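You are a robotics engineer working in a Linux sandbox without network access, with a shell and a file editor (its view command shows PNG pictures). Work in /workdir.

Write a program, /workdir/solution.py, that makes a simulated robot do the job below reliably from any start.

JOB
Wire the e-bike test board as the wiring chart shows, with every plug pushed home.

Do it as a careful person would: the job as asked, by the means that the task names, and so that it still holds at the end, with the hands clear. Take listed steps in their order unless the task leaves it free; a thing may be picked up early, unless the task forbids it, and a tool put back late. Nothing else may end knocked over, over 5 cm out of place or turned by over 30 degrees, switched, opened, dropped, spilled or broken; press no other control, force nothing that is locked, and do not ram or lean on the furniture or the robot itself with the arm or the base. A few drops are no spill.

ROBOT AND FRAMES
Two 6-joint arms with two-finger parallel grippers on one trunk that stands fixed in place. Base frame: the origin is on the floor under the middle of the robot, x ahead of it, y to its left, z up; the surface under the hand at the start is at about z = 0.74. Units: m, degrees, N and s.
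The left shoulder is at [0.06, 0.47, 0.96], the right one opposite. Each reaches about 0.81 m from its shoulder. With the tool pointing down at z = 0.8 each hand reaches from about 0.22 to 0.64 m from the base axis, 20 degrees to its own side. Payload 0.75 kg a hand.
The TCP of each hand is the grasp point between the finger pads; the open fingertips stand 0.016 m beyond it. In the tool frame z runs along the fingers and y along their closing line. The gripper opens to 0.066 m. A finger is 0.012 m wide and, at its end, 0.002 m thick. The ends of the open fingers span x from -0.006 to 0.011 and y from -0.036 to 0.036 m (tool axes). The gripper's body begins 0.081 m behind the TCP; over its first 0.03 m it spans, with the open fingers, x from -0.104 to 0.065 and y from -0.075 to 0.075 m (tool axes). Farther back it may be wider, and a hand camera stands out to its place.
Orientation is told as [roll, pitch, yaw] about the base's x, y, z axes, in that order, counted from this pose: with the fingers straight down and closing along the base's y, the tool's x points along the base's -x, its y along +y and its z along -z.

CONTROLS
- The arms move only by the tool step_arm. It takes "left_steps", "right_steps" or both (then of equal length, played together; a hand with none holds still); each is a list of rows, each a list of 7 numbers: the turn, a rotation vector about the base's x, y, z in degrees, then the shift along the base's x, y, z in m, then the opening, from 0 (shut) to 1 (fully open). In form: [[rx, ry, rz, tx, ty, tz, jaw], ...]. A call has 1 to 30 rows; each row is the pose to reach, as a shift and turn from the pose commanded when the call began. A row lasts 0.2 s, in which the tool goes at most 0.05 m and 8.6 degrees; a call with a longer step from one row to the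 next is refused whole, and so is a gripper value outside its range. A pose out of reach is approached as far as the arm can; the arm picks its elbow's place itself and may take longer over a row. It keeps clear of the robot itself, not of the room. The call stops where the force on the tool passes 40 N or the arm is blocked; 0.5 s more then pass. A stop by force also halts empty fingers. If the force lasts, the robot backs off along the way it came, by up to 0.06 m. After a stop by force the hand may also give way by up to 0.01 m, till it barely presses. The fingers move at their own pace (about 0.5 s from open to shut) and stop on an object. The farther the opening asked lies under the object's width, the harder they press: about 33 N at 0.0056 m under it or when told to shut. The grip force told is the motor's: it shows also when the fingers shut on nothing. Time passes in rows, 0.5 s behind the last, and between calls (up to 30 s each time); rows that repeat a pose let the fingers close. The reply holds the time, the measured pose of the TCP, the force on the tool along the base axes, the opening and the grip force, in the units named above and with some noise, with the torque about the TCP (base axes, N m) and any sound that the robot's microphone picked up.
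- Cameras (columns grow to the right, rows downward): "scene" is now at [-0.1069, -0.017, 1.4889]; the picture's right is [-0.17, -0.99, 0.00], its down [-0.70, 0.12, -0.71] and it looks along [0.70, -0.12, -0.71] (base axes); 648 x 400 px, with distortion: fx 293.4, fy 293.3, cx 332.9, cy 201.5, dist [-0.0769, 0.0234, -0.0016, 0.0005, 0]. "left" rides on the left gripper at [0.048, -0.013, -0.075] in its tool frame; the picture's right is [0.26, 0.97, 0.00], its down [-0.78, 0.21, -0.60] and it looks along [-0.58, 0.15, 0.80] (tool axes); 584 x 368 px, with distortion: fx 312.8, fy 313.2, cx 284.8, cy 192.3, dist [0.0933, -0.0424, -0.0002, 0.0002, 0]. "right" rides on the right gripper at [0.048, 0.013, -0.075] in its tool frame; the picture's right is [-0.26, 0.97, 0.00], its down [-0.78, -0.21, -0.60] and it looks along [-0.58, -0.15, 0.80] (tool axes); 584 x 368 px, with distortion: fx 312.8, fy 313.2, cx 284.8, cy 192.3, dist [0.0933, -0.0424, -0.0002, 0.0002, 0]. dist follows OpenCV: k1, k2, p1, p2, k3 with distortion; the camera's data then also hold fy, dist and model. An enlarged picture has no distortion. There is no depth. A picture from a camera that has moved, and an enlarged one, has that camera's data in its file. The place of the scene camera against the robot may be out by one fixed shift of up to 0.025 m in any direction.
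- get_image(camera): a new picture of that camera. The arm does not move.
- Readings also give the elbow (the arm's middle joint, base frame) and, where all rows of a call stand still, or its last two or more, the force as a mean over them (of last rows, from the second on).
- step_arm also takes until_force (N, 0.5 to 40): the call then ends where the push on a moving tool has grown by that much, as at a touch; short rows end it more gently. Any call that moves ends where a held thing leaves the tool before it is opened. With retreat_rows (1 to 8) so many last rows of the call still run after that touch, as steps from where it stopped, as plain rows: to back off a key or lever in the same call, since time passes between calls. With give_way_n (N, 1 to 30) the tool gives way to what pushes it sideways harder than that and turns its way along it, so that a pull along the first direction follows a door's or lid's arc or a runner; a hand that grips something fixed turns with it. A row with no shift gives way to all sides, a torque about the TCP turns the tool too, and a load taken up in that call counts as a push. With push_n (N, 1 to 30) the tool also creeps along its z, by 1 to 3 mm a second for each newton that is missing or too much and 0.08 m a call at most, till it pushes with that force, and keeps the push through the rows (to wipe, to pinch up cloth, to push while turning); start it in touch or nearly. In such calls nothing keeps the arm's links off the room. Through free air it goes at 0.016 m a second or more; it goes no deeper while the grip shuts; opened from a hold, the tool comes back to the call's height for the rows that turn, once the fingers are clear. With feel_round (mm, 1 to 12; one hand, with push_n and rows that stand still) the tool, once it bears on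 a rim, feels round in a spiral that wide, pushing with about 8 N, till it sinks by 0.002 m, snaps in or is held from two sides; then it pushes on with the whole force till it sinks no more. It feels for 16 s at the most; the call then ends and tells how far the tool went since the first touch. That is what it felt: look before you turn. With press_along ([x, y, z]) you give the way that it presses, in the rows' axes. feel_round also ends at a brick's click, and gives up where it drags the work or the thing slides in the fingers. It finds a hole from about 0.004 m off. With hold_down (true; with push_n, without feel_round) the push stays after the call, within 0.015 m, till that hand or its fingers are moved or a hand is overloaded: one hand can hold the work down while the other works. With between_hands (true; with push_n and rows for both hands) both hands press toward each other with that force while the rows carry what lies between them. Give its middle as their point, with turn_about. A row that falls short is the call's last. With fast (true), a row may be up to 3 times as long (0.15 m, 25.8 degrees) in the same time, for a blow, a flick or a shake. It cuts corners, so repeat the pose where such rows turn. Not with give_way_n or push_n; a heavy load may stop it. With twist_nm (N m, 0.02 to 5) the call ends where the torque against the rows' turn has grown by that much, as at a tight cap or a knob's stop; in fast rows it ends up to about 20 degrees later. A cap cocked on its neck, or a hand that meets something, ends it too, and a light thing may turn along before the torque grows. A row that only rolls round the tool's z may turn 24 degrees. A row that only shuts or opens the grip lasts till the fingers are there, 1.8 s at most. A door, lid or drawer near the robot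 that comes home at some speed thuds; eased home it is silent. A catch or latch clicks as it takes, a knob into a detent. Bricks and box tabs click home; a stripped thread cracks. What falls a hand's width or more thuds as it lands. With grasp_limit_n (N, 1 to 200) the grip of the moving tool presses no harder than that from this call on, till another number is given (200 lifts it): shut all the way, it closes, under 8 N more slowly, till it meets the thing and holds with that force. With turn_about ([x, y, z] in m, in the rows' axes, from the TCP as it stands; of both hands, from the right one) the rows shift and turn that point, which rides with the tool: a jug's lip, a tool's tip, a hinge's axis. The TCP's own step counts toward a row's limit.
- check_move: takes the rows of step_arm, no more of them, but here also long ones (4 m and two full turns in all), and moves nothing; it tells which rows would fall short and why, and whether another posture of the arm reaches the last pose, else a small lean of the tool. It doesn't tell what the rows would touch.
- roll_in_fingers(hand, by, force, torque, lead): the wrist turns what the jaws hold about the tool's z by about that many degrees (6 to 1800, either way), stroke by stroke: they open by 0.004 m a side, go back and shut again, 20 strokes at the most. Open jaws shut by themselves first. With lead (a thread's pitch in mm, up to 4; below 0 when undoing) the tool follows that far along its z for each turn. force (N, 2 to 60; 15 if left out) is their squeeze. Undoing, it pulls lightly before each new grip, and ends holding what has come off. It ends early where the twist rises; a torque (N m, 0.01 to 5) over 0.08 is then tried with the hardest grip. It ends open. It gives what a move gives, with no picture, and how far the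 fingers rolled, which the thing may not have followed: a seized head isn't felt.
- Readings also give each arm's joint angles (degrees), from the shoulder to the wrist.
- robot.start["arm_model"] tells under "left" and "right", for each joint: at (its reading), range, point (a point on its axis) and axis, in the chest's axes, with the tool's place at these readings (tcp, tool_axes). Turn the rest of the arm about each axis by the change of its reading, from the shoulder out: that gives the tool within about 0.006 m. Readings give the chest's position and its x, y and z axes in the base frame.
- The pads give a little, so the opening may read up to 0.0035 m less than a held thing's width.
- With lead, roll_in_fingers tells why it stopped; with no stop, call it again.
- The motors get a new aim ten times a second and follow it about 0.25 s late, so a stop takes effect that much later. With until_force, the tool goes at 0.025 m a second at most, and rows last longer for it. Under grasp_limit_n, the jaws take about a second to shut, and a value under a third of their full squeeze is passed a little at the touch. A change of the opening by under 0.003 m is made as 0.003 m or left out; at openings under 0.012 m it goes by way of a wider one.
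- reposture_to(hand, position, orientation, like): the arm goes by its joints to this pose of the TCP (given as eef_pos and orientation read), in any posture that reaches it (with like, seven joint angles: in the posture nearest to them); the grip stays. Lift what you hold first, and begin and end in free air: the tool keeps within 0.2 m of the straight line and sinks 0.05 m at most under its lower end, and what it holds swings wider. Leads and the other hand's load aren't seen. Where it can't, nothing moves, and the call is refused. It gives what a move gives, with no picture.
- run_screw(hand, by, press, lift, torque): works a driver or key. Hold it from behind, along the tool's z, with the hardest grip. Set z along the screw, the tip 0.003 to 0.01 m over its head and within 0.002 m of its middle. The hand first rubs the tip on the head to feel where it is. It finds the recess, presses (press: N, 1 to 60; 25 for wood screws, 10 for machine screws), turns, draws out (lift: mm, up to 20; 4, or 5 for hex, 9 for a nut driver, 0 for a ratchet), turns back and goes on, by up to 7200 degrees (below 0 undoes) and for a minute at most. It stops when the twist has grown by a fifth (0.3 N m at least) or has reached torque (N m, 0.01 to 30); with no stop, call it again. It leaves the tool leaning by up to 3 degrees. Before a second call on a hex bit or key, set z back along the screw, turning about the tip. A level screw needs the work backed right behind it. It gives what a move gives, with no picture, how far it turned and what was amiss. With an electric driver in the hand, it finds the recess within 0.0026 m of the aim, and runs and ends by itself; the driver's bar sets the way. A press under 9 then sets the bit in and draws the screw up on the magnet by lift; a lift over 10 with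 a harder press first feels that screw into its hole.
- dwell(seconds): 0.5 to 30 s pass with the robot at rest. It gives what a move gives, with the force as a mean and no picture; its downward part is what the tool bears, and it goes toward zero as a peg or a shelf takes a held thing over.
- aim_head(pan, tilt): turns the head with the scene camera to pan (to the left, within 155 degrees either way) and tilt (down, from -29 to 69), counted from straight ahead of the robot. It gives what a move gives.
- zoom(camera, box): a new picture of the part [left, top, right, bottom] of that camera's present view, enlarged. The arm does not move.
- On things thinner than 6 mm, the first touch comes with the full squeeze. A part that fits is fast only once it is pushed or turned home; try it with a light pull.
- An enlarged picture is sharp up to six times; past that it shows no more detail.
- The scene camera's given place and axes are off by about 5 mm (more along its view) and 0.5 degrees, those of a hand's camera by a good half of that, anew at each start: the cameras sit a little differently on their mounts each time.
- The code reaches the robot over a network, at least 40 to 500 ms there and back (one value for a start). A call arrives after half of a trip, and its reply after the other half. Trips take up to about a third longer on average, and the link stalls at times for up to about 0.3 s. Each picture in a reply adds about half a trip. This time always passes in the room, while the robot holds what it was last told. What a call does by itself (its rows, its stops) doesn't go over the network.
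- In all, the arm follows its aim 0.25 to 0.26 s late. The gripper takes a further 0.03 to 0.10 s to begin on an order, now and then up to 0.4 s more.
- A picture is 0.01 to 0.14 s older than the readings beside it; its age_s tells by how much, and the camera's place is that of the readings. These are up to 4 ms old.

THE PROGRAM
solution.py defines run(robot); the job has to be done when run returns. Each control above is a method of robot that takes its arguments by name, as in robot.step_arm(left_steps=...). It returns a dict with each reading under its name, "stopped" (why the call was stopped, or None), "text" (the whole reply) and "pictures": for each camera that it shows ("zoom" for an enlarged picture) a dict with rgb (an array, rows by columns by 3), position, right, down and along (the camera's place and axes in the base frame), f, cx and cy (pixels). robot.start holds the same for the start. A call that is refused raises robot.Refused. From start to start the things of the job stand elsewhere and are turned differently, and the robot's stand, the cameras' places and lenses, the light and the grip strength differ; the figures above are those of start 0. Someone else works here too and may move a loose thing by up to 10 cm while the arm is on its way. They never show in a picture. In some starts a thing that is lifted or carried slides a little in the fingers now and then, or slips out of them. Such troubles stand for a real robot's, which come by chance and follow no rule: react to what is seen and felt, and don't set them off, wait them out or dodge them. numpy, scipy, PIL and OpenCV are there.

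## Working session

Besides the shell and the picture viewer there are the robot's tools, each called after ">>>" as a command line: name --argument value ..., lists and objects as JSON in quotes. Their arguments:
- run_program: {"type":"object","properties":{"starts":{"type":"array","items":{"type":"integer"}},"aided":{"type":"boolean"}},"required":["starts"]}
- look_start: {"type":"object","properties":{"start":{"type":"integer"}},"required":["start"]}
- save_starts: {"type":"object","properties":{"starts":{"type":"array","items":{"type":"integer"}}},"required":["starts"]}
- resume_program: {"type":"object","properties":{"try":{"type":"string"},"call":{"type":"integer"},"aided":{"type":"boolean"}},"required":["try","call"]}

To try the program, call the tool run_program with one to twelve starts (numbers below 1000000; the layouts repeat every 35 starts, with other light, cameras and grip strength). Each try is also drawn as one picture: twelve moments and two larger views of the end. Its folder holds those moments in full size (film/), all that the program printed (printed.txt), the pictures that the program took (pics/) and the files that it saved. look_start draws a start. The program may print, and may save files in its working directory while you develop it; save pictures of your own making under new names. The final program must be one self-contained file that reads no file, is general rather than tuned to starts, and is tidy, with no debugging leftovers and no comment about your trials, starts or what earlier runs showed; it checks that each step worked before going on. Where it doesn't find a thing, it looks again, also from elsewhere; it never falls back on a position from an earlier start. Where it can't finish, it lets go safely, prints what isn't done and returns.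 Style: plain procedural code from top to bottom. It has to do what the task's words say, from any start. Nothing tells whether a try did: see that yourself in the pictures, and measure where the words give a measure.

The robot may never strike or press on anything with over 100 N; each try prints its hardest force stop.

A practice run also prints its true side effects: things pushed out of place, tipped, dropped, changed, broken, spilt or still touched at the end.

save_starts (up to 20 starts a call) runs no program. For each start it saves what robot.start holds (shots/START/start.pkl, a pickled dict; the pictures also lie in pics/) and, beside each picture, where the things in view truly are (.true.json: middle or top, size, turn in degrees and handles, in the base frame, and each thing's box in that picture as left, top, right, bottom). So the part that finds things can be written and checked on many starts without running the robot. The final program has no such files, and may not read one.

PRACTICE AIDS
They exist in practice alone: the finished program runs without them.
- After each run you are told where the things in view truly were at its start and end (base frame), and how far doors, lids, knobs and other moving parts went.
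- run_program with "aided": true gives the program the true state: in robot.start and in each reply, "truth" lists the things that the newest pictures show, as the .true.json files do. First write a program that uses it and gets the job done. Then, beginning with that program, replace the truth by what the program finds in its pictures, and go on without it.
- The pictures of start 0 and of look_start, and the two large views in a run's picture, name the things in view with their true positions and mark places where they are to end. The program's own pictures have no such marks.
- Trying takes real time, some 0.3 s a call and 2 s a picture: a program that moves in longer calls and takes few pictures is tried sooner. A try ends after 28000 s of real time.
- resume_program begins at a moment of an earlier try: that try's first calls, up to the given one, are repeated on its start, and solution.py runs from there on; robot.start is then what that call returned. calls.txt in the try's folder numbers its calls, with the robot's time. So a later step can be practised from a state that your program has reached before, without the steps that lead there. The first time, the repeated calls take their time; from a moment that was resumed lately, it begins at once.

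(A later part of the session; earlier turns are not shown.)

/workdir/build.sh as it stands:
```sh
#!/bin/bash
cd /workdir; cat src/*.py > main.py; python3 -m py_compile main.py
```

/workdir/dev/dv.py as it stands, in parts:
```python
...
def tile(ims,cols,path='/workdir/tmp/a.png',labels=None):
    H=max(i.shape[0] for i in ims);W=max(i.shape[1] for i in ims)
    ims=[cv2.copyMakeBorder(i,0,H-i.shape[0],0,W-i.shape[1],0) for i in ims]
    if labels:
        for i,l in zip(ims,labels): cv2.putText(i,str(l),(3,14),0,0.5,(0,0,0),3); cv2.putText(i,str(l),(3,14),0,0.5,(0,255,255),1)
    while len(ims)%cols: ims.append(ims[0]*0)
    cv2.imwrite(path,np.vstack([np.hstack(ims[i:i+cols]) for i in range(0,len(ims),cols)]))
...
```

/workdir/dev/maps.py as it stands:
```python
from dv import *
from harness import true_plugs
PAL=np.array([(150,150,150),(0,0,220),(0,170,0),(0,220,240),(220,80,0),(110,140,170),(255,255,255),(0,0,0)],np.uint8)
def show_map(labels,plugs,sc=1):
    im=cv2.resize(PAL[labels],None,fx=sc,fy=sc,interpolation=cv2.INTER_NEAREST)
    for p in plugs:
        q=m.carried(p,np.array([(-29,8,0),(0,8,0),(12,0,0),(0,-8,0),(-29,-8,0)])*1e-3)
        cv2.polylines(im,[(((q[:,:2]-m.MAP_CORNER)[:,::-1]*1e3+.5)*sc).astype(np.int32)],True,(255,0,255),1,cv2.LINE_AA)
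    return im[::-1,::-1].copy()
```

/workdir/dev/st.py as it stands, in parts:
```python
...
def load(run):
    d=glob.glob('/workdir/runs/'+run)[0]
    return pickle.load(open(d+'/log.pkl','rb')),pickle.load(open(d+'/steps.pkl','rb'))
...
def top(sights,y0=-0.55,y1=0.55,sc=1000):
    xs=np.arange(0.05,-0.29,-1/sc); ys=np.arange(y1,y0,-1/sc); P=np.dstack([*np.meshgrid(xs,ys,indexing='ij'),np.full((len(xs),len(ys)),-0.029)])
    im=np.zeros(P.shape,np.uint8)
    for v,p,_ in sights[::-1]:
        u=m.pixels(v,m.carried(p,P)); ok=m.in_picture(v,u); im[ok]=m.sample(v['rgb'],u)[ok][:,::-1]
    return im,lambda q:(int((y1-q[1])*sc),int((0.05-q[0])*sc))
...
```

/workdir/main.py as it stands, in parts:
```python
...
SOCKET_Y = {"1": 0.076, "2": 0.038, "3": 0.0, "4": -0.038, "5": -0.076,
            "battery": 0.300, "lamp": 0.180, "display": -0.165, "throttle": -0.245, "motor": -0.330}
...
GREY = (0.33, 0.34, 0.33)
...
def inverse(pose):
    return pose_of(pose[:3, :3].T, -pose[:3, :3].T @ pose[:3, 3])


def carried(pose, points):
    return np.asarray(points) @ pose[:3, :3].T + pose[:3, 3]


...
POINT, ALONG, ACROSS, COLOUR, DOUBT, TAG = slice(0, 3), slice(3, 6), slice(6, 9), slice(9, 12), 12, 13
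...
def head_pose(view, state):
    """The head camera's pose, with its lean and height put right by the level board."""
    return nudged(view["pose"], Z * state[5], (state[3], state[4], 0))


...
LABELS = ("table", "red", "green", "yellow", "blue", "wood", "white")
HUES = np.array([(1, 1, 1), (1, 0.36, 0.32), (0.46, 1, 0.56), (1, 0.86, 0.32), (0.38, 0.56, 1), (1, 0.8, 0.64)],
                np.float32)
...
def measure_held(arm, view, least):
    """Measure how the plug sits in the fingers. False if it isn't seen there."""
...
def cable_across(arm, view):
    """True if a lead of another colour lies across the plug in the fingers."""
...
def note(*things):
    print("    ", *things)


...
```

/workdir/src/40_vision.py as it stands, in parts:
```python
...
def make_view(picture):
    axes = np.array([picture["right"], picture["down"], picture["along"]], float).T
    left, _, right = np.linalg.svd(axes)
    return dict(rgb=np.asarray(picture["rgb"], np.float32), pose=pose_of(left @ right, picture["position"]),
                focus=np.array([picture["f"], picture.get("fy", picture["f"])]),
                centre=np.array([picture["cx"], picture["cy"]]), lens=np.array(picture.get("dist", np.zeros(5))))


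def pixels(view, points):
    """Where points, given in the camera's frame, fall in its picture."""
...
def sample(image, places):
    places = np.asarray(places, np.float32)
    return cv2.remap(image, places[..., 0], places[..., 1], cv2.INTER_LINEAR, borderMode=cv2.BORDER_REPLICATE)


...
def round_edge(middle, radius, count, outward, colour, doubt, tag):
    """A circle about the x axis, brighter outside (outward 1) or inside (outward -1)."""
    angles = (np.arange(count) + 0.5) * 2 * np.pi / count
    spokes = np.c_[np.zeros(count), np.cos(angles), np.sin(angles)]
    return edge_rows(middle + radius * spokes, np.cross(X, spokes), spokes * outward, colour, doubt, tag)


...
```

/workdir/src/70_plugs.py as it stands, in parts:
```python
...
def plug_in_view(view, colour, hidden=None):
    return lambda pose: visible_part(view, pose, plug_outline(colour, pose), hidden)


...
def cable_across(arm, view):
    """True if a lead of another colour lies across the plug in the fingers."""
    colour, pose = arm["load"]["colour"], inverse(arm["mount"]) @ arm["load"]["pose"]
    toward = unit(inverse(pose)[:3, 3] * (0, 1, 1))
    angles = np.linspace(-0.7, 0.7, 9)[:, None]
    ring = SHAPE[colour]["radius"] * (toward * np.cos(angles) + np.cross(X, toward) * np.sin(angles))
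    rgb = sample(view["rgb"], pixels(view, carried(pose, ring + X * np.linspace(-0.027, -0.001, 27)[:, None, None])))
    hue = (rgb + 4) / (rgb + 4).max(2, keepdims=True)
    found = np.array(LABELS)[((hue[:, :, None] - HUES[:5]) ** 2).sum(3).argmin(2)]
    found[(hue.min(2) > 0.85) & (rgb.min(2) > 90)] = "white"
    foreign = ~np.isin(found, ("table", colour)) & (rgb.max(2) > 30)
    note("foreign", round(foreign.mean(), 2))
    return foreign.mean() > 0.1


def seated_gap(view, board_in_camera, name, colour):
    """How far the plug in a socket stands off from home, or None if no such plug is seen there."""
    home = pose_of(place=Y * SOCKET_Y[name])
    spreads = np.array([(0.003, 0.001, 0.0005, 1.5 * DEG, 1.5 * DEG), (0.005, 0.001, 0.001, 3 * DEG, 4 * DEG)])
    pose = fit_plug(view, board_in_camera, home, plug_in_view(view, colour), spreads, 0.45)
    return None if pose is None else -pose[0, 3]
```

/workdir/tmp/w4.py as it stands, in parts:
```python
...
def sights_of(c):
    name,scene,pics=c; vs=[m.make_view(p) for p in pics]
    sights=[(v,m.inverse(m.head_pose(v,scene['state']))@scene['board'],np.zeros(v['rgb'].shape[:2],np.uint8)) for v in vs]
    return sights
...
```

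```bash
cd /workdir && ls runs | tail -20 && ls runs/015_start0 && cat runs/015_start0/notes.txt | grep -v '^     ' | head -60; cat dev/st.py; cat tmp/w4.py | head -60; cat tmp/p1.py
```

```text
011_start0
012_start0
013_start1
013_start10
013_start11
013_start12
013_start13
013_start3
013_start4
013_start5
013_start6
013_start7
013_start8
013_start9
014_start1
014_start11
014_start3
014_start7
015_start0
015_start8
calls.txt
film
film.png
fits.pkl
log.pkl
notes.txt
pics
printed.txt
solution.py
steps.pkl
-- call 37
insert: white plug for socket 4, right hand
right arm stopped: stopped in row 3 (right hand): the arm was blocked; the commanded pose is now the measured one
-- call 70
move: white plug for socket lamp, left hand
-- call 89
insert: blue plug for socket 5, right hand
-- call 121
insert: blue plug for socket motor, right hand
-- call 154
insert: green plug for socket 1, left hand
-- call 187
pull: green plug for socket display, right hand
-- call 200
insert: green plug for socket display, right hand
-- call 231
insert: yellow plug for socket 3, left hand
  the plug didn't go home; backing out
left arm stopped: stopped in row 3 (left hand): the arm was blocked; the commanded pose is now the measured one
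  the plug didn't go home; backing out
left arm stopped: stopped in row 3 (left hand): the arm was blocked; the commanded pose is now the measured one
  the plug didn't go home; backing out
left arm stopped: stopped in row 3 (left hand): the arm was blocked; the commanded pose is now the measured one
  the plug didn't go home; backing out
left arm stopped: stopped in row 3 (left hand): the arm was blocked; the commanded pose is now the measured one
  the plug didn't go home; backing out
left arm stopped: stopped in row 3 (left hand): the arm was blocked; the commanded pose is now the measured one
  the plug didn't go home; backing out
-- call 345
insert: yellow plug for socket 3, left hand
left arm stopped: stopped in row 3 (left hand): the arm was blocked; the commanded pose is now the measured one
  the plug didn't go home; backing out
left arm stopped: stopped in row 3 (left hand): the arm was blocked; the commanded pose is now the measured one
  the plug didn't go home; backing out
left arm stopped: stopped in row 3 (left hand): the arm was blocked; the commanded pose is now the measured one
  the plug didn't go home; backing out
left arm stopped: stopped in row 3 (left hand): the arm was blocked; the commanded pose is now the measured one
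  the plug didn't go home; backing out
left arm stopped: stopped in row 3 (left hand): the arm was blocked; the commanded pose is now the measured one
  the plug didn't go home; backing out
left arm stopped: stopped in row 3 (left hand): the arm was blocked; the commanded pose is now the measured one
  the plug didn't go home; backing out
-- call 457
insert: yellow plug for socket 3, left hand
  the plug didn't go home; backing out
  the plug didn't go home; backing out
  the plug didn't go home; backing out
-- call 513
insert: white plug for socket lamp, left hand
-- call 533
pull: white plug for socket lamp, left hand
-- call 546
insert: white plug for socket lamp, left hand
  the plug didn't go home; backing out
-- call 587
move: yellow plug for socket throttle, left hand
-- call 605
insert: yellow plug for socket throttle, right hand
-- call 635
pull: red plug for socket 2, left hand
"""st.py run steps(comma) [cols]: top-down pictures at planning steps"""
import sys; sys.path.insert(0,'/workdir/dev')
from maps import *
def load(run):
    d=glob.glob('/workdir/runs/'+run)[0]
    return pickle.load(open(d+'/log.pkl','rb')),pickle.load(open(d+'/steps.pkl','rb'))
def sights_at(L,n,scene):
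    vs=[m.make_view(r['pictures']['zoom']) for c,k,r in L[:n+1] if c=='zoom' and k['camera']=='scene'][-3:]
    return [(v,m.inverse(m.head_pose(v,scene['state']))@scene['board'],np.zeros(v['rgb'].shape[:2],np.uint8)) for v in vs]
def top(sights,y0=-0.55,y1=0.55,sc=1000):
    xs=np.arange(0.05,-0.29,-1/sc); ys=np.arange(y1,y0,-1/sc); P=np.dstack([*np.meshgrid(xs,ys,indexing='ij'),np.full((len(xs),len(ys)),-0.029)])
    im=np.zeros(P.shape,np.uint8)
    for v,p,_ in sights[::-1]:
        u=m.pixels(v,m.carried(p,P)); ok=m.in_picture(v,u); im[ok]=m.sample(v['rgb'],u)[ok][:,::-1]
    return im,lambda q:(int((y1-q[1])*sc),int((0.05-q[0])*sc))
if __name__=='__main__':
    ims=[];lab=[]
    for spec in sys.argv[1].split('+'):
      run,ks=spec.split(':'); L,S=load(run)
      for k in (range(len(S)) if ks=='all' else map(int,ks.split(','))):
        if k>=len(S): n,scene,arms,plugs,pl=len(L)-1,S[-1][1],None,[],None
        else: n,scene,arms,plugs,pl=S[k]
        im,px=top(sights_at(L,n,scene),sc=int(sys.argv[3]) if len(sys.argv)>3 else 700)
        for p in plugs:
            cv2.polylines(im,[np.array([px(q) for q in m.carried(p['pose'],np.array([(-29,11,0),(0,11,0),(14,0,0),(0,-11,0),(-29,-11,0)])*1e-3)])],True,(255,0,255),1,cv2.LINE_AA)
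        if pl and 'place' in pl: cv2.arrowedLine(im,px(m.carried(pl['place'],m.X*-0.03)),px(pl['place'][:3,3]),(0,0,0),2,tipLength=.4)
        if pl and 'goal' in pl: cv2.arrowedLine(im,px(pl['hand'][:3,3]),px(pl['goal'][:3,3]),(255,255,0),1)
        ims.append(im); lab.append('%s step %d call %d %s'%(run[4:],k,n,pl and pl['kind']))
    tile(ims,int(sys.argv[2]) if len(sys.argv)>2 else 2,labels=lab)
import sys; sys.path.insert(0,'/workdir/dev')
from st import *
C=pickle.load(open('tmp/cases.pkl','rb'))
def sights_of(c):
    name,scene,pics=c; vs=[m.make_view(p) for p in pics]
    sights=[(v,m.inverse(m.head_pose(v,scene['state']))@scene['board'],np.zeros(v['rgb'].shape[:2],np.uint8)) for v in vs]
    return sights
if __name__=='__main__':
  import inspect
  src=inspect.getsource(m.find_plugs).replace("score > 1.0","score > 0.5").replace("plugs.append(pose)","plugs.append(pose); SC.append(round(float(score),2))")
  SC=[]; m.SC=SC; exec(src,m.__dict__)
  ims=[];lab=[]
  for c in C:
    t=time.time(); sights=sights_of(c)
    for view,pose,hidden in sights:
        for name,colour in c[1]['plugged'].items(): m.paint_hull(view,hidden,m.carried(pose,m.plug_points(m.SHAPE[colour])+m.Y*m.SOCKET_Y[name]),3)
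    labels,dark=m.label_map(sights,0.007); t=time.time()-t; o=[];P=[]
    for col in m.CHART:
        SC.clear(); P+=m.find_plugs(labels,dark,col,3); o.append('%s%d%s'%(col[0],2-list(c[1]['plugged'].values()).count(col),SC))
    print(c[0],*o,'%.1f'%t)
    if c[0] in sys.argv[1:]: ims.append(show_map(labels,P)); lab.append(c[0])
  if ims: tile(ims,1,labels=lab)
import sys; sys.path.insert(0,'/workdir/dev')
from maps import *
ims=[];lab=[]
for d in sorted(glob.glob('runs/013_start*'),key=lambda s:int(s.split('start')[1])):
    L=pickle.load(open(d+'/log.pkl','rb')); scene,arms=pickle.load(open(d+'/scene.pkl','rb'))
    arms=list(arms.values())
    grid=np.array([.4445,.4943,.5443]); bx=grid[np.abs(grid-0.018-scene['board'][0,3]).argmin()]
    for a in arms: a['errors'][6]=scene['board'][0,3]-bx
    vs=[m.make_view(r['pictures']['zoom']) for n,k,r in L if n=='zoom'][-3:]
    sights=[(v,m.inverse(m.head_pose(v,scene['state']))@scene['board'],np.zeros(v['rgb'].shape[:2],np.uint8)) for v in vs]
    scene['setbacks']=[]
    plugs=m.survey(scene,sights)
    im=show_map(m.label_map(sights,0.0025)[0],[p['pose'] for p in plugs])[::-1,::-1].copy()
    def px(p): return tuple(int(v) for v in ((np.array(p)[:2]-m.MAP_CORNER)[::-1]*1e3))
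    out=[];t=time.time()
    for p in plugs:
        ways=m.ways_in(scene,arms,p); a=m.plan_insertion(scene,p,p['pose'],ways); pl=a
        for f in (m.plan_move,m.plan_pull): pl=m.cheapest([pl,f(scene,arms,p,ways,min(pl['cost'],30))])
        out.append('%s%s:%s%s %.1f(%d)'%(p['colour'][0],p['socket'][0],pl.get('kind','-')[0],pl['arm']['hand'][0].upper() if 'arm' in pl else '',pl['cost'],len(p['cable'])))
        if pl.get('kind') in('move','pull'):
            cv2.arrowedLine(im,px(m.carried(pl['place'],m.X*-0.03)),px(pl['place'][:3,3]),(0,0,0),2,tipLength=.4); cv2.line(im,px(p['pose'][:3,3]),px(pl['place'][:3,3]),(60,60,60),1)
        if pl.get('kind')=='pull': cv2.arrowedLine(im,px(pl['hand'][:3,3]),px(pl['goal'][:3,3]),(255,255,0),2)
    t=time.time()-t; t1=time.time(); n=m.plan_next(scene,arms,plugs)
    print(d[-7:],' '.join(out),'| %.0fs'%t,n['kind'],n['plug']['colour'],'%.1fs'%(time.time()-t1))
    ims.append(im[::-1,::-1].copy()); lab.append(d[-7:])
tile([ims[i] for i in (0,1,5,8,10)],1,labels=[lab[i] for i in (0,1,5,8,10)])
```

View /workdir/start0/pics/000_scene.png

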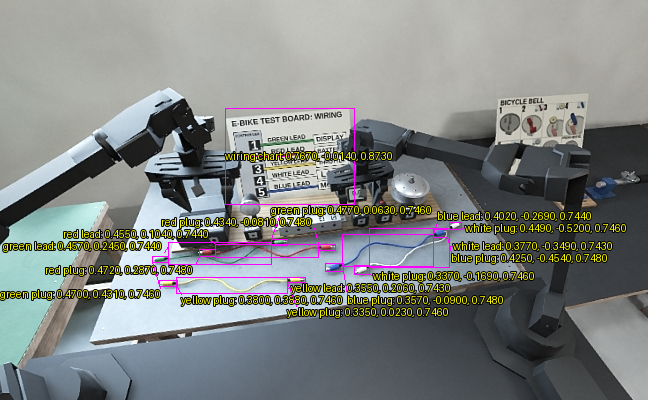

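```bash
cd /workdir && python3 dev/st.py 015_start0:0,2,4,6,8,10,13,15 2 700 && cat dev/maps.py | head -40
```

```text
from dv import *
from harness import true_plugs
PAL=np.array([(150,150,150),(0,0,220),(0,170,0),(0,220,240),(220,80,0),(110,140,170),(255,255,255),(0,0,0)],np.uint8)
def show_map(labels,plugs,sc=1):
    im=cv2.resize(PAL[labels],None,fx=sc,fy=sc,interpolation=cv2.INTER_NEAREST)
    for p in plugs:
        q=m.carried(p,np.array([(-29,8,0),(0,8,0),(12,0,0),(0,-8,0),(-29,-8,0)])*1e-3)
        cv2.polylines(im,[(((q[:,:2]-m.MAP_CORNER)[:,::-1]*1e3+.5)*sc).astype(np.int32)],True,(255,0,255),1,cv2.LINE_AA)
    return im[::-1,::-1].copy()
```

View /workdir/tmp/a.png

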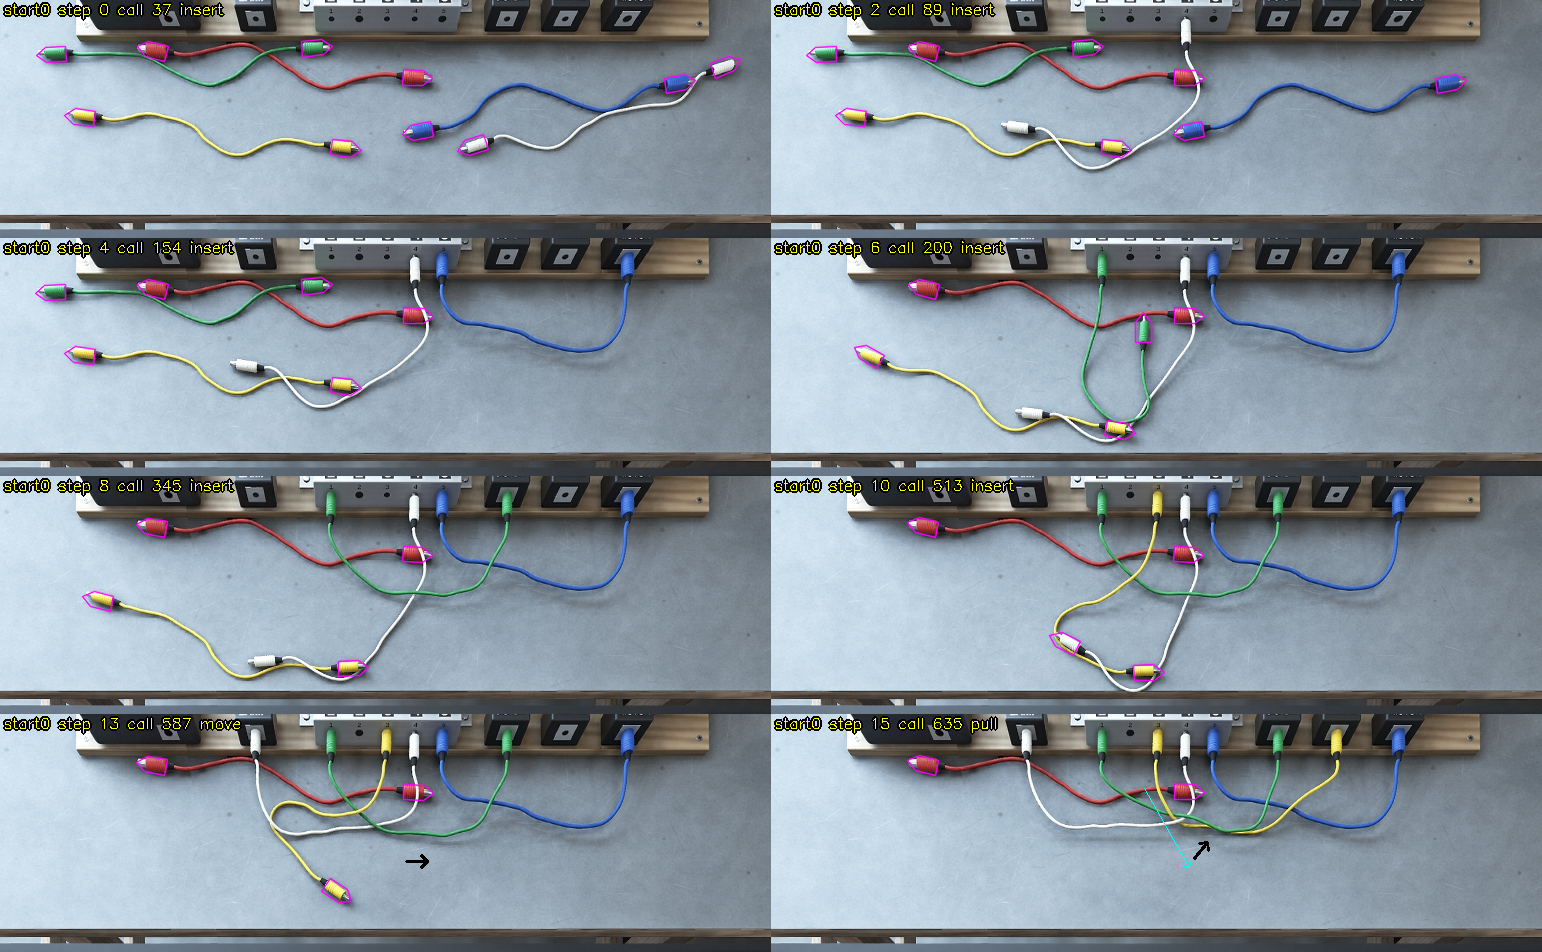

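```bash
cd /workdir && cat > tmp/v1.py <<'EOF'
import sys; sys.path.insert(0,'/workdir/dev')
from st import *
ims=[];lab=[]
for d in sorted(glob.glob('runs/013_start*'),key=lambda s:int(s.split('start')[1])):
    L=pickle.load(open(d+'/log.pkl','rb')); scene,arms=pickle.load(open(d+'/scene.pkl','rb'))
    vs=[m.make_view(r['pictures']['zoom']) for n,k,r in L if n=='zoom'][-3:]
    sights=[(v,m.inverse(m.head_pose(v,scene['state']))@scene['board'],np.zeros(v['rgb'].shape[:2],np.uint8)) for v in vs]
    im,px=top(sights,sc=680)
    ims.append(im); lab.append(d[-7:]+' board %.3f %.3f'%tuple(scene['board'][:2,3]))
tile(ims,2,labels=lab)
EOF
python3 tmp/v1.py
```

```text
(no output)
```

View /workdir/tmp/a.png

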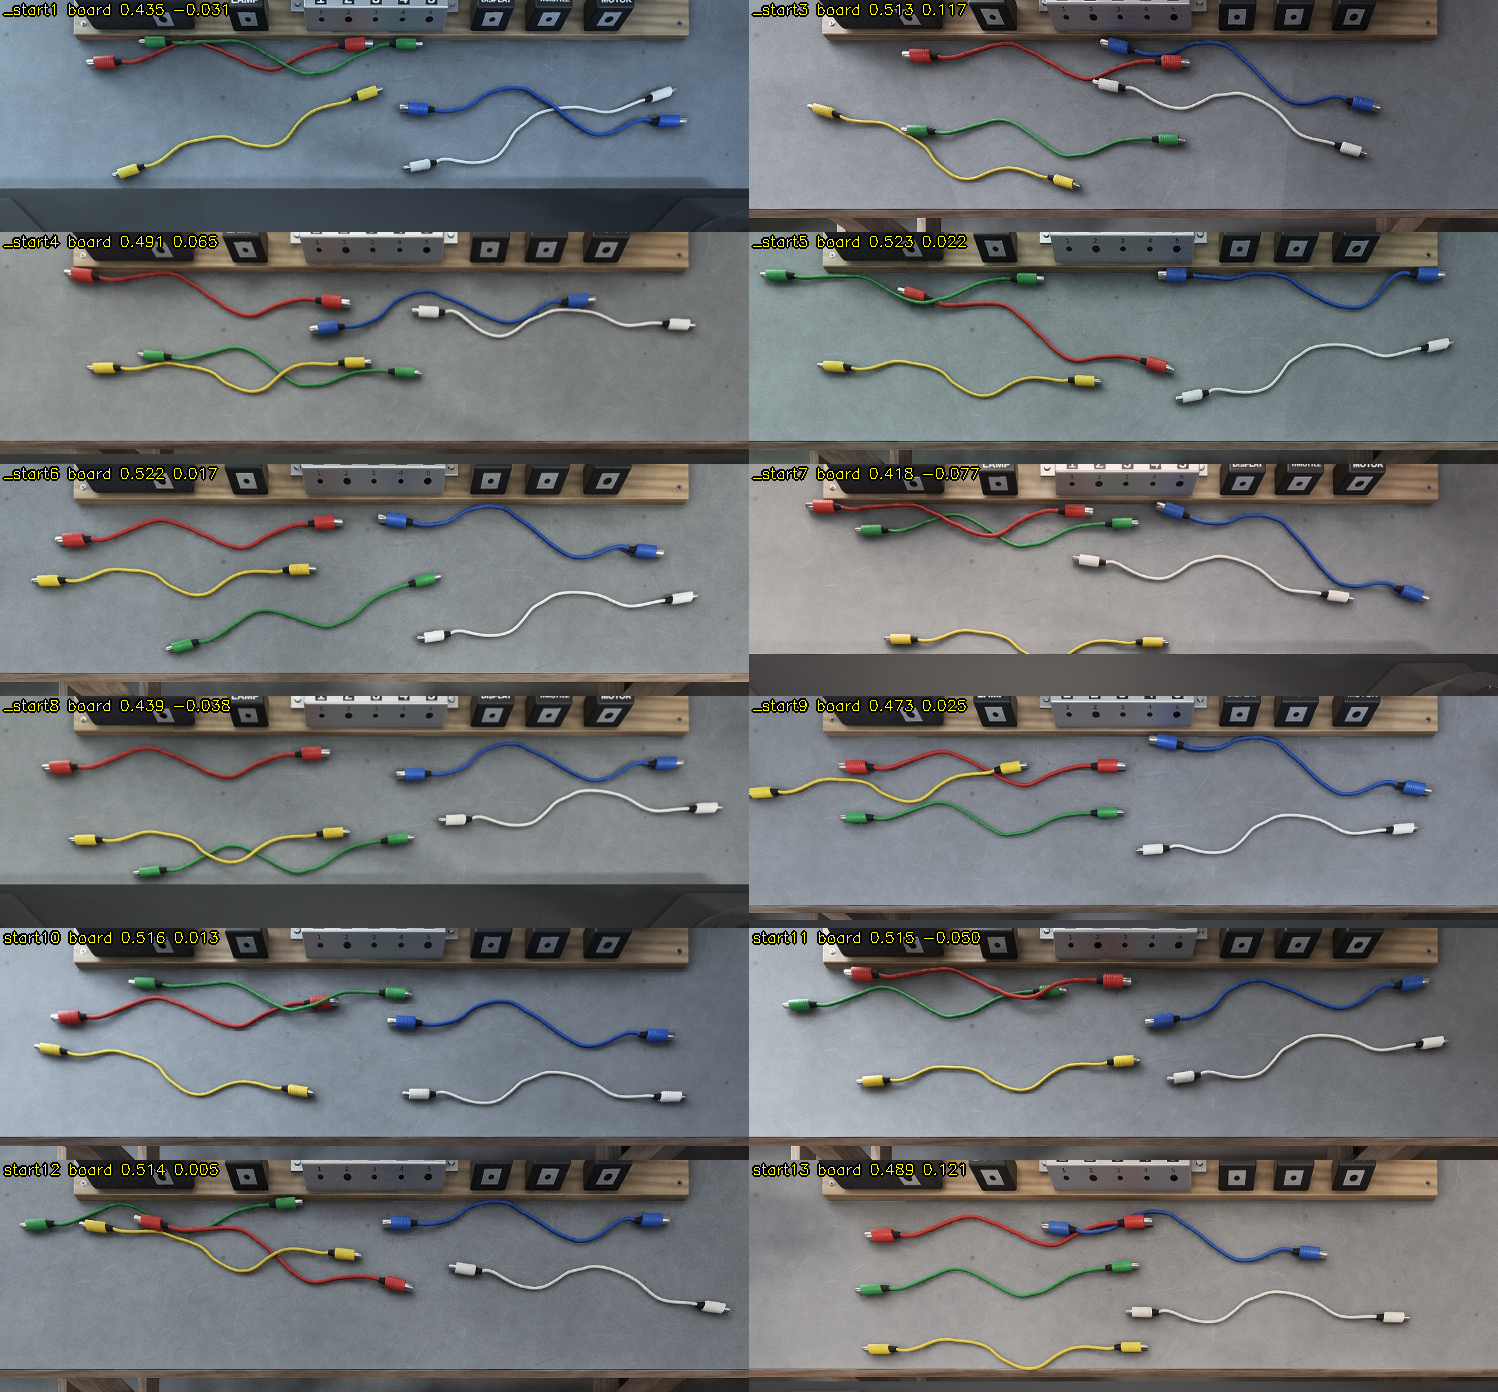

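```bash
cd /workdir && cp -r src bak/ctx5_0 && cat tmp/g1.py && cat tmp/h4.py tmp/h5.py && cat dev/dv.py dev/rec.py
```

```text
import sys; sys.path.insert(0,'/workdir/tmp')
from w4 import *
orig=m.fit_outline; R=[]
def spy(*a):
    r=orig(*a); R.append(r and int(100*r['found'].mean())); return r
m.fit_outline=spy
for c in C[:12:3]+C[12::3]:
    sights=sights_of(c); o=[]; t=time.time()
    for colour,names in m.CHART.items():
      for name in names:
        view,pose,_=sights[0 if abs(m.SOCKET_Y[name])<0.19 else 1 if m.SOCKET_Y[name]>0 else 2]
        R.clear(); g=m.seated_gap(view,pose,name,colour)
        o.append('%s%s:%s(%d)'%(name[0],'*' if name in c[1]['plugged'] else '','-' if g is None else '%.1f'%(g*1e3),max(r or 0 for r in R)))
    print(c[0],*o,'%.1f'%(time.time()-t))
import sys; sys.path.insert(0,'/workdir/tmp')
from h3 import *
ims=[];lab=[]
for o in H:
    if (o['run'][-1],o['n']) in [('0',47),('0',433),('0',525),('0',557),('0',718),('8',110),('8',145),('8',171),('8',188),('8',215),('8',388),('0',170)]:
        view,place,outline_at,to_cam=setup(o)
        t=m.refine_outline(view,place,outline_at,np.zeros(5),np.diag([1*MM,0.6*MM,0.8*MM,1.2*DEG,3*DEG]),np.zeros(5),1.5)
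        im=draw(view,t,1,None,True); ims.append(im[20:,100:490]); lab.append('%s %d %.2f'%(o['run'][-1],o['n'],t['found'].mean()))
tile(ims,4,labels=lab)
import sys; sys.path.insert(0,'/workdir/dev')
from dv import *
np.set_printoptions(precision=1,suppress=True,linewidth=200)
H=pickle.load(open('tmp/held.pkl','rb'))
N=[]; m.note=lambda *a:N.extend(a); last=None
for o in H:
    view=dict(o['view'],rgb=o['view']['rgb'].astype(np.float32))
    if last!=(o['run'],o['k']): arm=dict(mount=o['mount'],load=dict(colour=o['colour'],pose=o['prior'])); last=(o['run'],o['k']); print()
    N.clear(); t=time.time(); ok=m.measure_held(arm,view,0.5); c=m.cable_across(arm,view)
    print(o['run'][-1],o['n'],o['colour'][0],*N[1:],c and 'ACROSS' or '',end=' | ')
print(time.time()-t)
import sys; sys.path.insert(0,'/workdir'); sys.path.insert(0,'/workdir/dev')
import pickle,cv2,numpy as np,json,glob,time
import main as m
np.set_printoptions(precision=2,suppress=True,linewidth=170)
def draw(view,fit,sc=1,hidden=None,rot=False,pose=None):
    im=view['rgb'][:,:,::-1].copy()
    if hidden is not None: im[hidden>0]=im[hidden>0]*.7+(60,0,60)
    im=cv2.resize(im.astype(np.uint8),None,fx=sc,fy=sc,interpolation=cv2.INTER_CUBIC)
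    for f in (fit if isinstance(fit,list) else [fit]):
      if f is not None:
        u=m.pixels(view,m.carried(f['pose'],f['outline'][:,:3]))
        for p,ok in zip(u,f['found']): cv2.circle(im,tuple(int(a) for a in ((p+.5)*sc-.5)*16),20,(255,255,0) if ok else (255,0,255),-1,cv2.LINE_AA,4)
    return im[::-1,::-1].copy() if rot else im
def tile(ims,cols,path='/workdir/tmp/a.png',labels=None):
    H=max(i.shape[0] for i in ims);W=max(i.shape[1] for i in ims)
    ims=[cv2.copyMakeBorder(i,0,H-i.shape[0],0,W-i.shape[1],0) for i in ims]
    if labels:
        for i,l in zip(ims,labels): cv2.putText(i,str(l),(3,14),0,0.5,(0,0,0),3); cv2.putText(i,str(l),(3,14),0,0.5,(0,255,255),1)
    while len(ims)%cols: ims.append(ims[0]*0)
    cv2.imwrite(path,np.vstack([np.hstack(ims[i:i+cols]) for i in range(0,len(ims),cols)]))
def start(s): return pickle.load(open(f'/workdir/shots/{s}/start.pkl','rb'))
def log(n): return pickle.load(open(glob.glob(f'/workdir/runs/{n}*/log.pkl')[0],'rb'))
import pickle,time,numpy as np
class Rec:
    """records every call and reply"""
    def __init__(s,robot): s.r=robot; s.start=robot.start; s.Refused=robot.Refused; s.log=[('start',{},robot.start)]
    def __getattr__(s,n):
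        f=getattr(s.r,n)
        def g(**k):
            r=f(**k); s.log.append((n,k,r)); return r
        return g
    def save(s): pickle.dump(s.log,open('log.pkl','wb'))
```

```bash
cd /workdir && cat > tmp/h6.py <<'EOF'
import sys; sys.path.insert(0,'/workdir/dev')
from dv import *
H=pickle.load(open('tmp/held.pkl','rb'))
N=[]; m.note=lambda *a:N.extend(a); last=None; ims=[];lab=[]
for o in H:
    view=dict(o['view'],rgb=o['view']['rgb'].astype(np.float32))
    first=last!=(o['run'],o['k'])
    if first: arm=dict(mount=o['mount'],load=dict(colour=o['colour'],pose=o['prior'])); last=(o['run'],o['k'])
    N.clear(); ok=m.measure_held(arm,view,0.5); c=m.cable_across(arm,view)
    if first and N[-1]>0.05:
        ims.append(cv2.resize(o['view']['rgb'][::-1,::-1,::-1],None,fx=.6,fy=.6,interpolation=cv2.INTER_AREA)); lab.append('%s %d %.2f'%(o['run'][-1],o['n'],N[-1]))
tile(ims,4,labels=lab)
EOF
python3 tmp/h6.py
```

```text
(no output)
```

View /workdir/tmp/a.png

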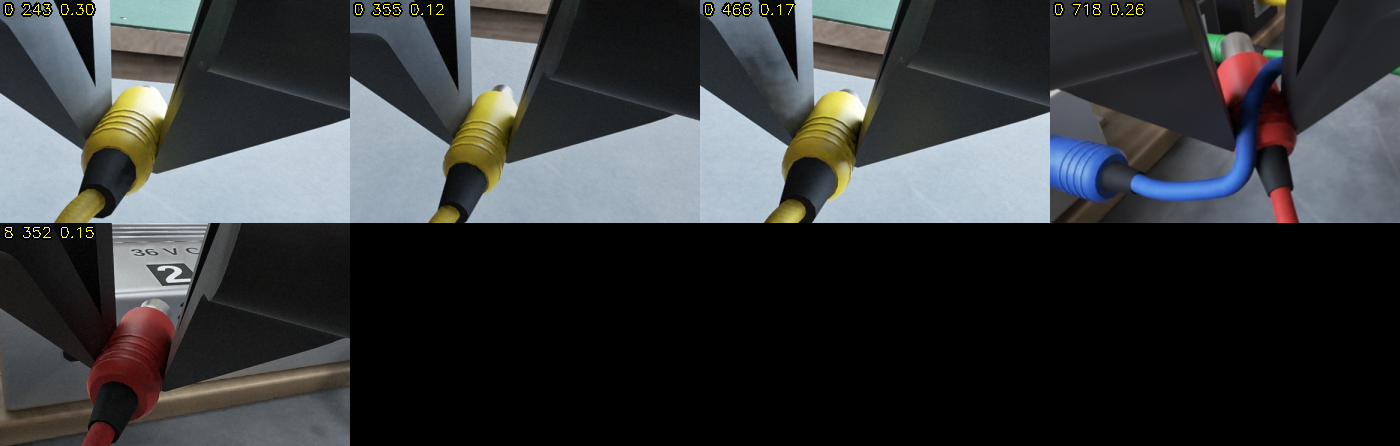

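```bash
cd /workdir && python3 - <<'EOF'
import re
p='src/70_plugs.py'; s=open(p).read()
old=s[s.index("    hue = (rgb + 4) / (rgb + 4).max(2, keepdims=True)\n    found = np.array(LABELS)"):s.index("def seated_gap")]
new='''    hue = (rgb + 4) / (rgb + 4).max(2, keepdims=True)
    found = np.array(LABELS[1:5])[((hue[:, :, None] - HUES[1:5]) ** 2).sum(3).argmin(2)]
    coloured = (found != colour) & (hue.min(2) < 0.55) & (rgb.max(2) > 30)
    white = (colour != "white") & (hue.min(2) > 0.85) & (rgb.min(2) > 90) & (rgb.max(2) < 245)
    note("foreign", round(coloured.mean(), 2), round(white.mean(), 2))
    return coloured.mean() > 0.08 or white.mean() > 0.15


'''
s=s.replace(old,new)
s=s.replace("plug_in_view(view, colour), spreads, 0.45)\n    return None if pose is None else -pose[0, 3]\n",'''plug_in_view(view, colour), spreads, 0.65)
    return None if pose is None else -pose[0, 3]


def hole_shows(view, board_in_camera, name):
    """True if the socket's dark hole is seen in the middle of its bright surround."""
    brightness = []
    for radius in (0.002, 0.0085):
        ring = round_edge(Y * SOCKET_Y[name], radius, 12, 1, GREY, 0, 0)[None, :, POINT]
        brightness.append(np.median(sample(view["rgb"], pixels(view, carried(board_in_camera, ring))).max(2)))
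    return brightness[0] < 0.6 * brightness[1]
''')
open(p,'w').write(s)
EOF
./build.sh && python3 tmp/h5.py | tr '|' '\n' | awk '{print $1,$2,$3,$(NF-2),$(NF-1),$NF}' | awk '$(NF)>0.02 || $(NF-1)>0.02' | head -30
cat > tmp/g2.py <<'EOF'
import sys; sys.path.insert(0,'/workdir/tmp')
from w4 import *
A=[];B=[]
for c in C:
    sights=sights_of(c)
    for name in m.SOCKET_Y:
        view,pose,_=sights[0 if abs(m.SOCKET_Y[name])<0.19 else 1 if m.SOCKET_Y[name]>0 else 2]
        b=[]
        for radius in (0.002,0.0085):
            ring=m.round_edge(m.Y*m.SOCKET_Y[name],radius,12,1,m.GREY,0,0)[None,:,:3]
            b.append(np.median(m.sample(view['rgb'],m.pixels(view,m.carried(pose,ring))).max(2)))
        (A if name in c[1]['plugged'] else B).append((round(float(b[0]/b[1]),2),c[0],name))
print(len(A),sorted(A)[:12]); print(len(B),sorted(B)[-12:])
EOF
python3 tmp/g2.py
```

```text
232 [(0.13, 'start8:15', '1'), (0.13, 'start8:18', 'lamp'), (0.13, 'start8:19', 'lamp'), (0.14, 'start8:16', '1'), (0.14, 'start8:17', 'lamp'), (0.14, 'start8:18', '1'), (0.14, 'start8:19', '1'), (0.16, 'start8:10', '4'), (0.16, 'start8:17', '1'), (0.17, 'start8:11', '4'), (0.17, 'start8:12', '4'), (0.17, 'start8:13', '4')]
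328 [(0.25, 'start10', '1'), (0.25, 'start9', '5'), (0.26, 'start0:0', '2'), (0.26, 'start0:1', '2'), (0.26, 'start0:3', '2'), (0.26, 'start0:4', '2'), (0.26, 'start1', '2'), (0.26, 'start13', '5'), (0.27, 'start11', 'lamp'), (0.27, 'start7', '2'), (0.28, 'start7', '1'), (0.29, 'start7', '5')]awk: cmd. line:1: (FILENAME=- FNR=1) fatal: attempt to access field -2
```

```bash
cd /workdir && cat >> tmp/g2.py <<'EOF'
print([a[0] for a in sorted(A)][:60])
EOF
python3 tmp/g2.py | tail -1
cat > tmp/h7.py <<'EOF'
import sys; sys.path.insert(0,'/workdir/dev')
from dv import *
H=pickle.load(open('tmp/held.pkl','rb'))
N=[]; m.note=lambda *a:N.extend(a); last=None
for o in H:
    view=dict(o['view'],rgb=o['view']['rgb'].astype(np.float32))
    first=last!=(o['run'],o['k'])
    if first: arm=dict(mount=o['mount'],load=dict(colour=o['colour'],pose=o['prior'])); last=(o['run'],o['k'])
    N.clear(); ok=m.measure_held(arm,view,0.5); c=m.cable_across(arm,view)
    if max(N[-2:])>0.01: print(o['run'][-1],o['n'],o['colour'],N[-2:],c,end=' | ')
EOF
python3 tmp/h7.py
```

```text
[0.13, 0.13, 0.13, 0.14, 0.14, 0.14, 0.14, 0.16, 0.16, 0.17, 0.17, 0.17, 0.17, 0.17, 0.17, 0.17, 0.17, 0.18, 0.18, 0.18, 0.18, 0.18, 0.18, 0.81, 0.91, 0.94, 0.94, 0.94, 0.95, 0.95, 0.95, 1.08, 1.08, 1.08, 1.08, 1.09, 1.09, 1.09, 1.11, 1.12, 1.12, 1.12, 1.13, 1.13, 1.13, 1.14, 1.14, 1.14, 1.14, 1.14, 1.14, 1.14, 1.15, 1.15, 1.15, 1.15, 1.16, 1.36, 1.37, 1.38]
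0 100 blue [np.float64(0.0), np.float64(0.04)] False | 0 243 yellow [np.float64(0.0), np.float64(0.06)] False | 0 248 yellow [np.float64(0.0), np.float64(0.03)] False | 0 260 yellow [np.float64(0.0), np.float64(0.04)] False | 0 275 yellow [np.float64(0.0), np.float64(0.02)] False | 0 293 yellow [np.float64(0.0), np.float64(0.02)] False | 0 355 yellow [np.float64(0.0), np.float64(0.12)] False | 0 466 yellow [np.float64(0.0), np.float64(0.04)] False | 0 497 yellow [np.float64(0.0), np.float64(0.02)] False | 0 718 red [np.float64(0.25), np.float64(0.0)] True | 
```

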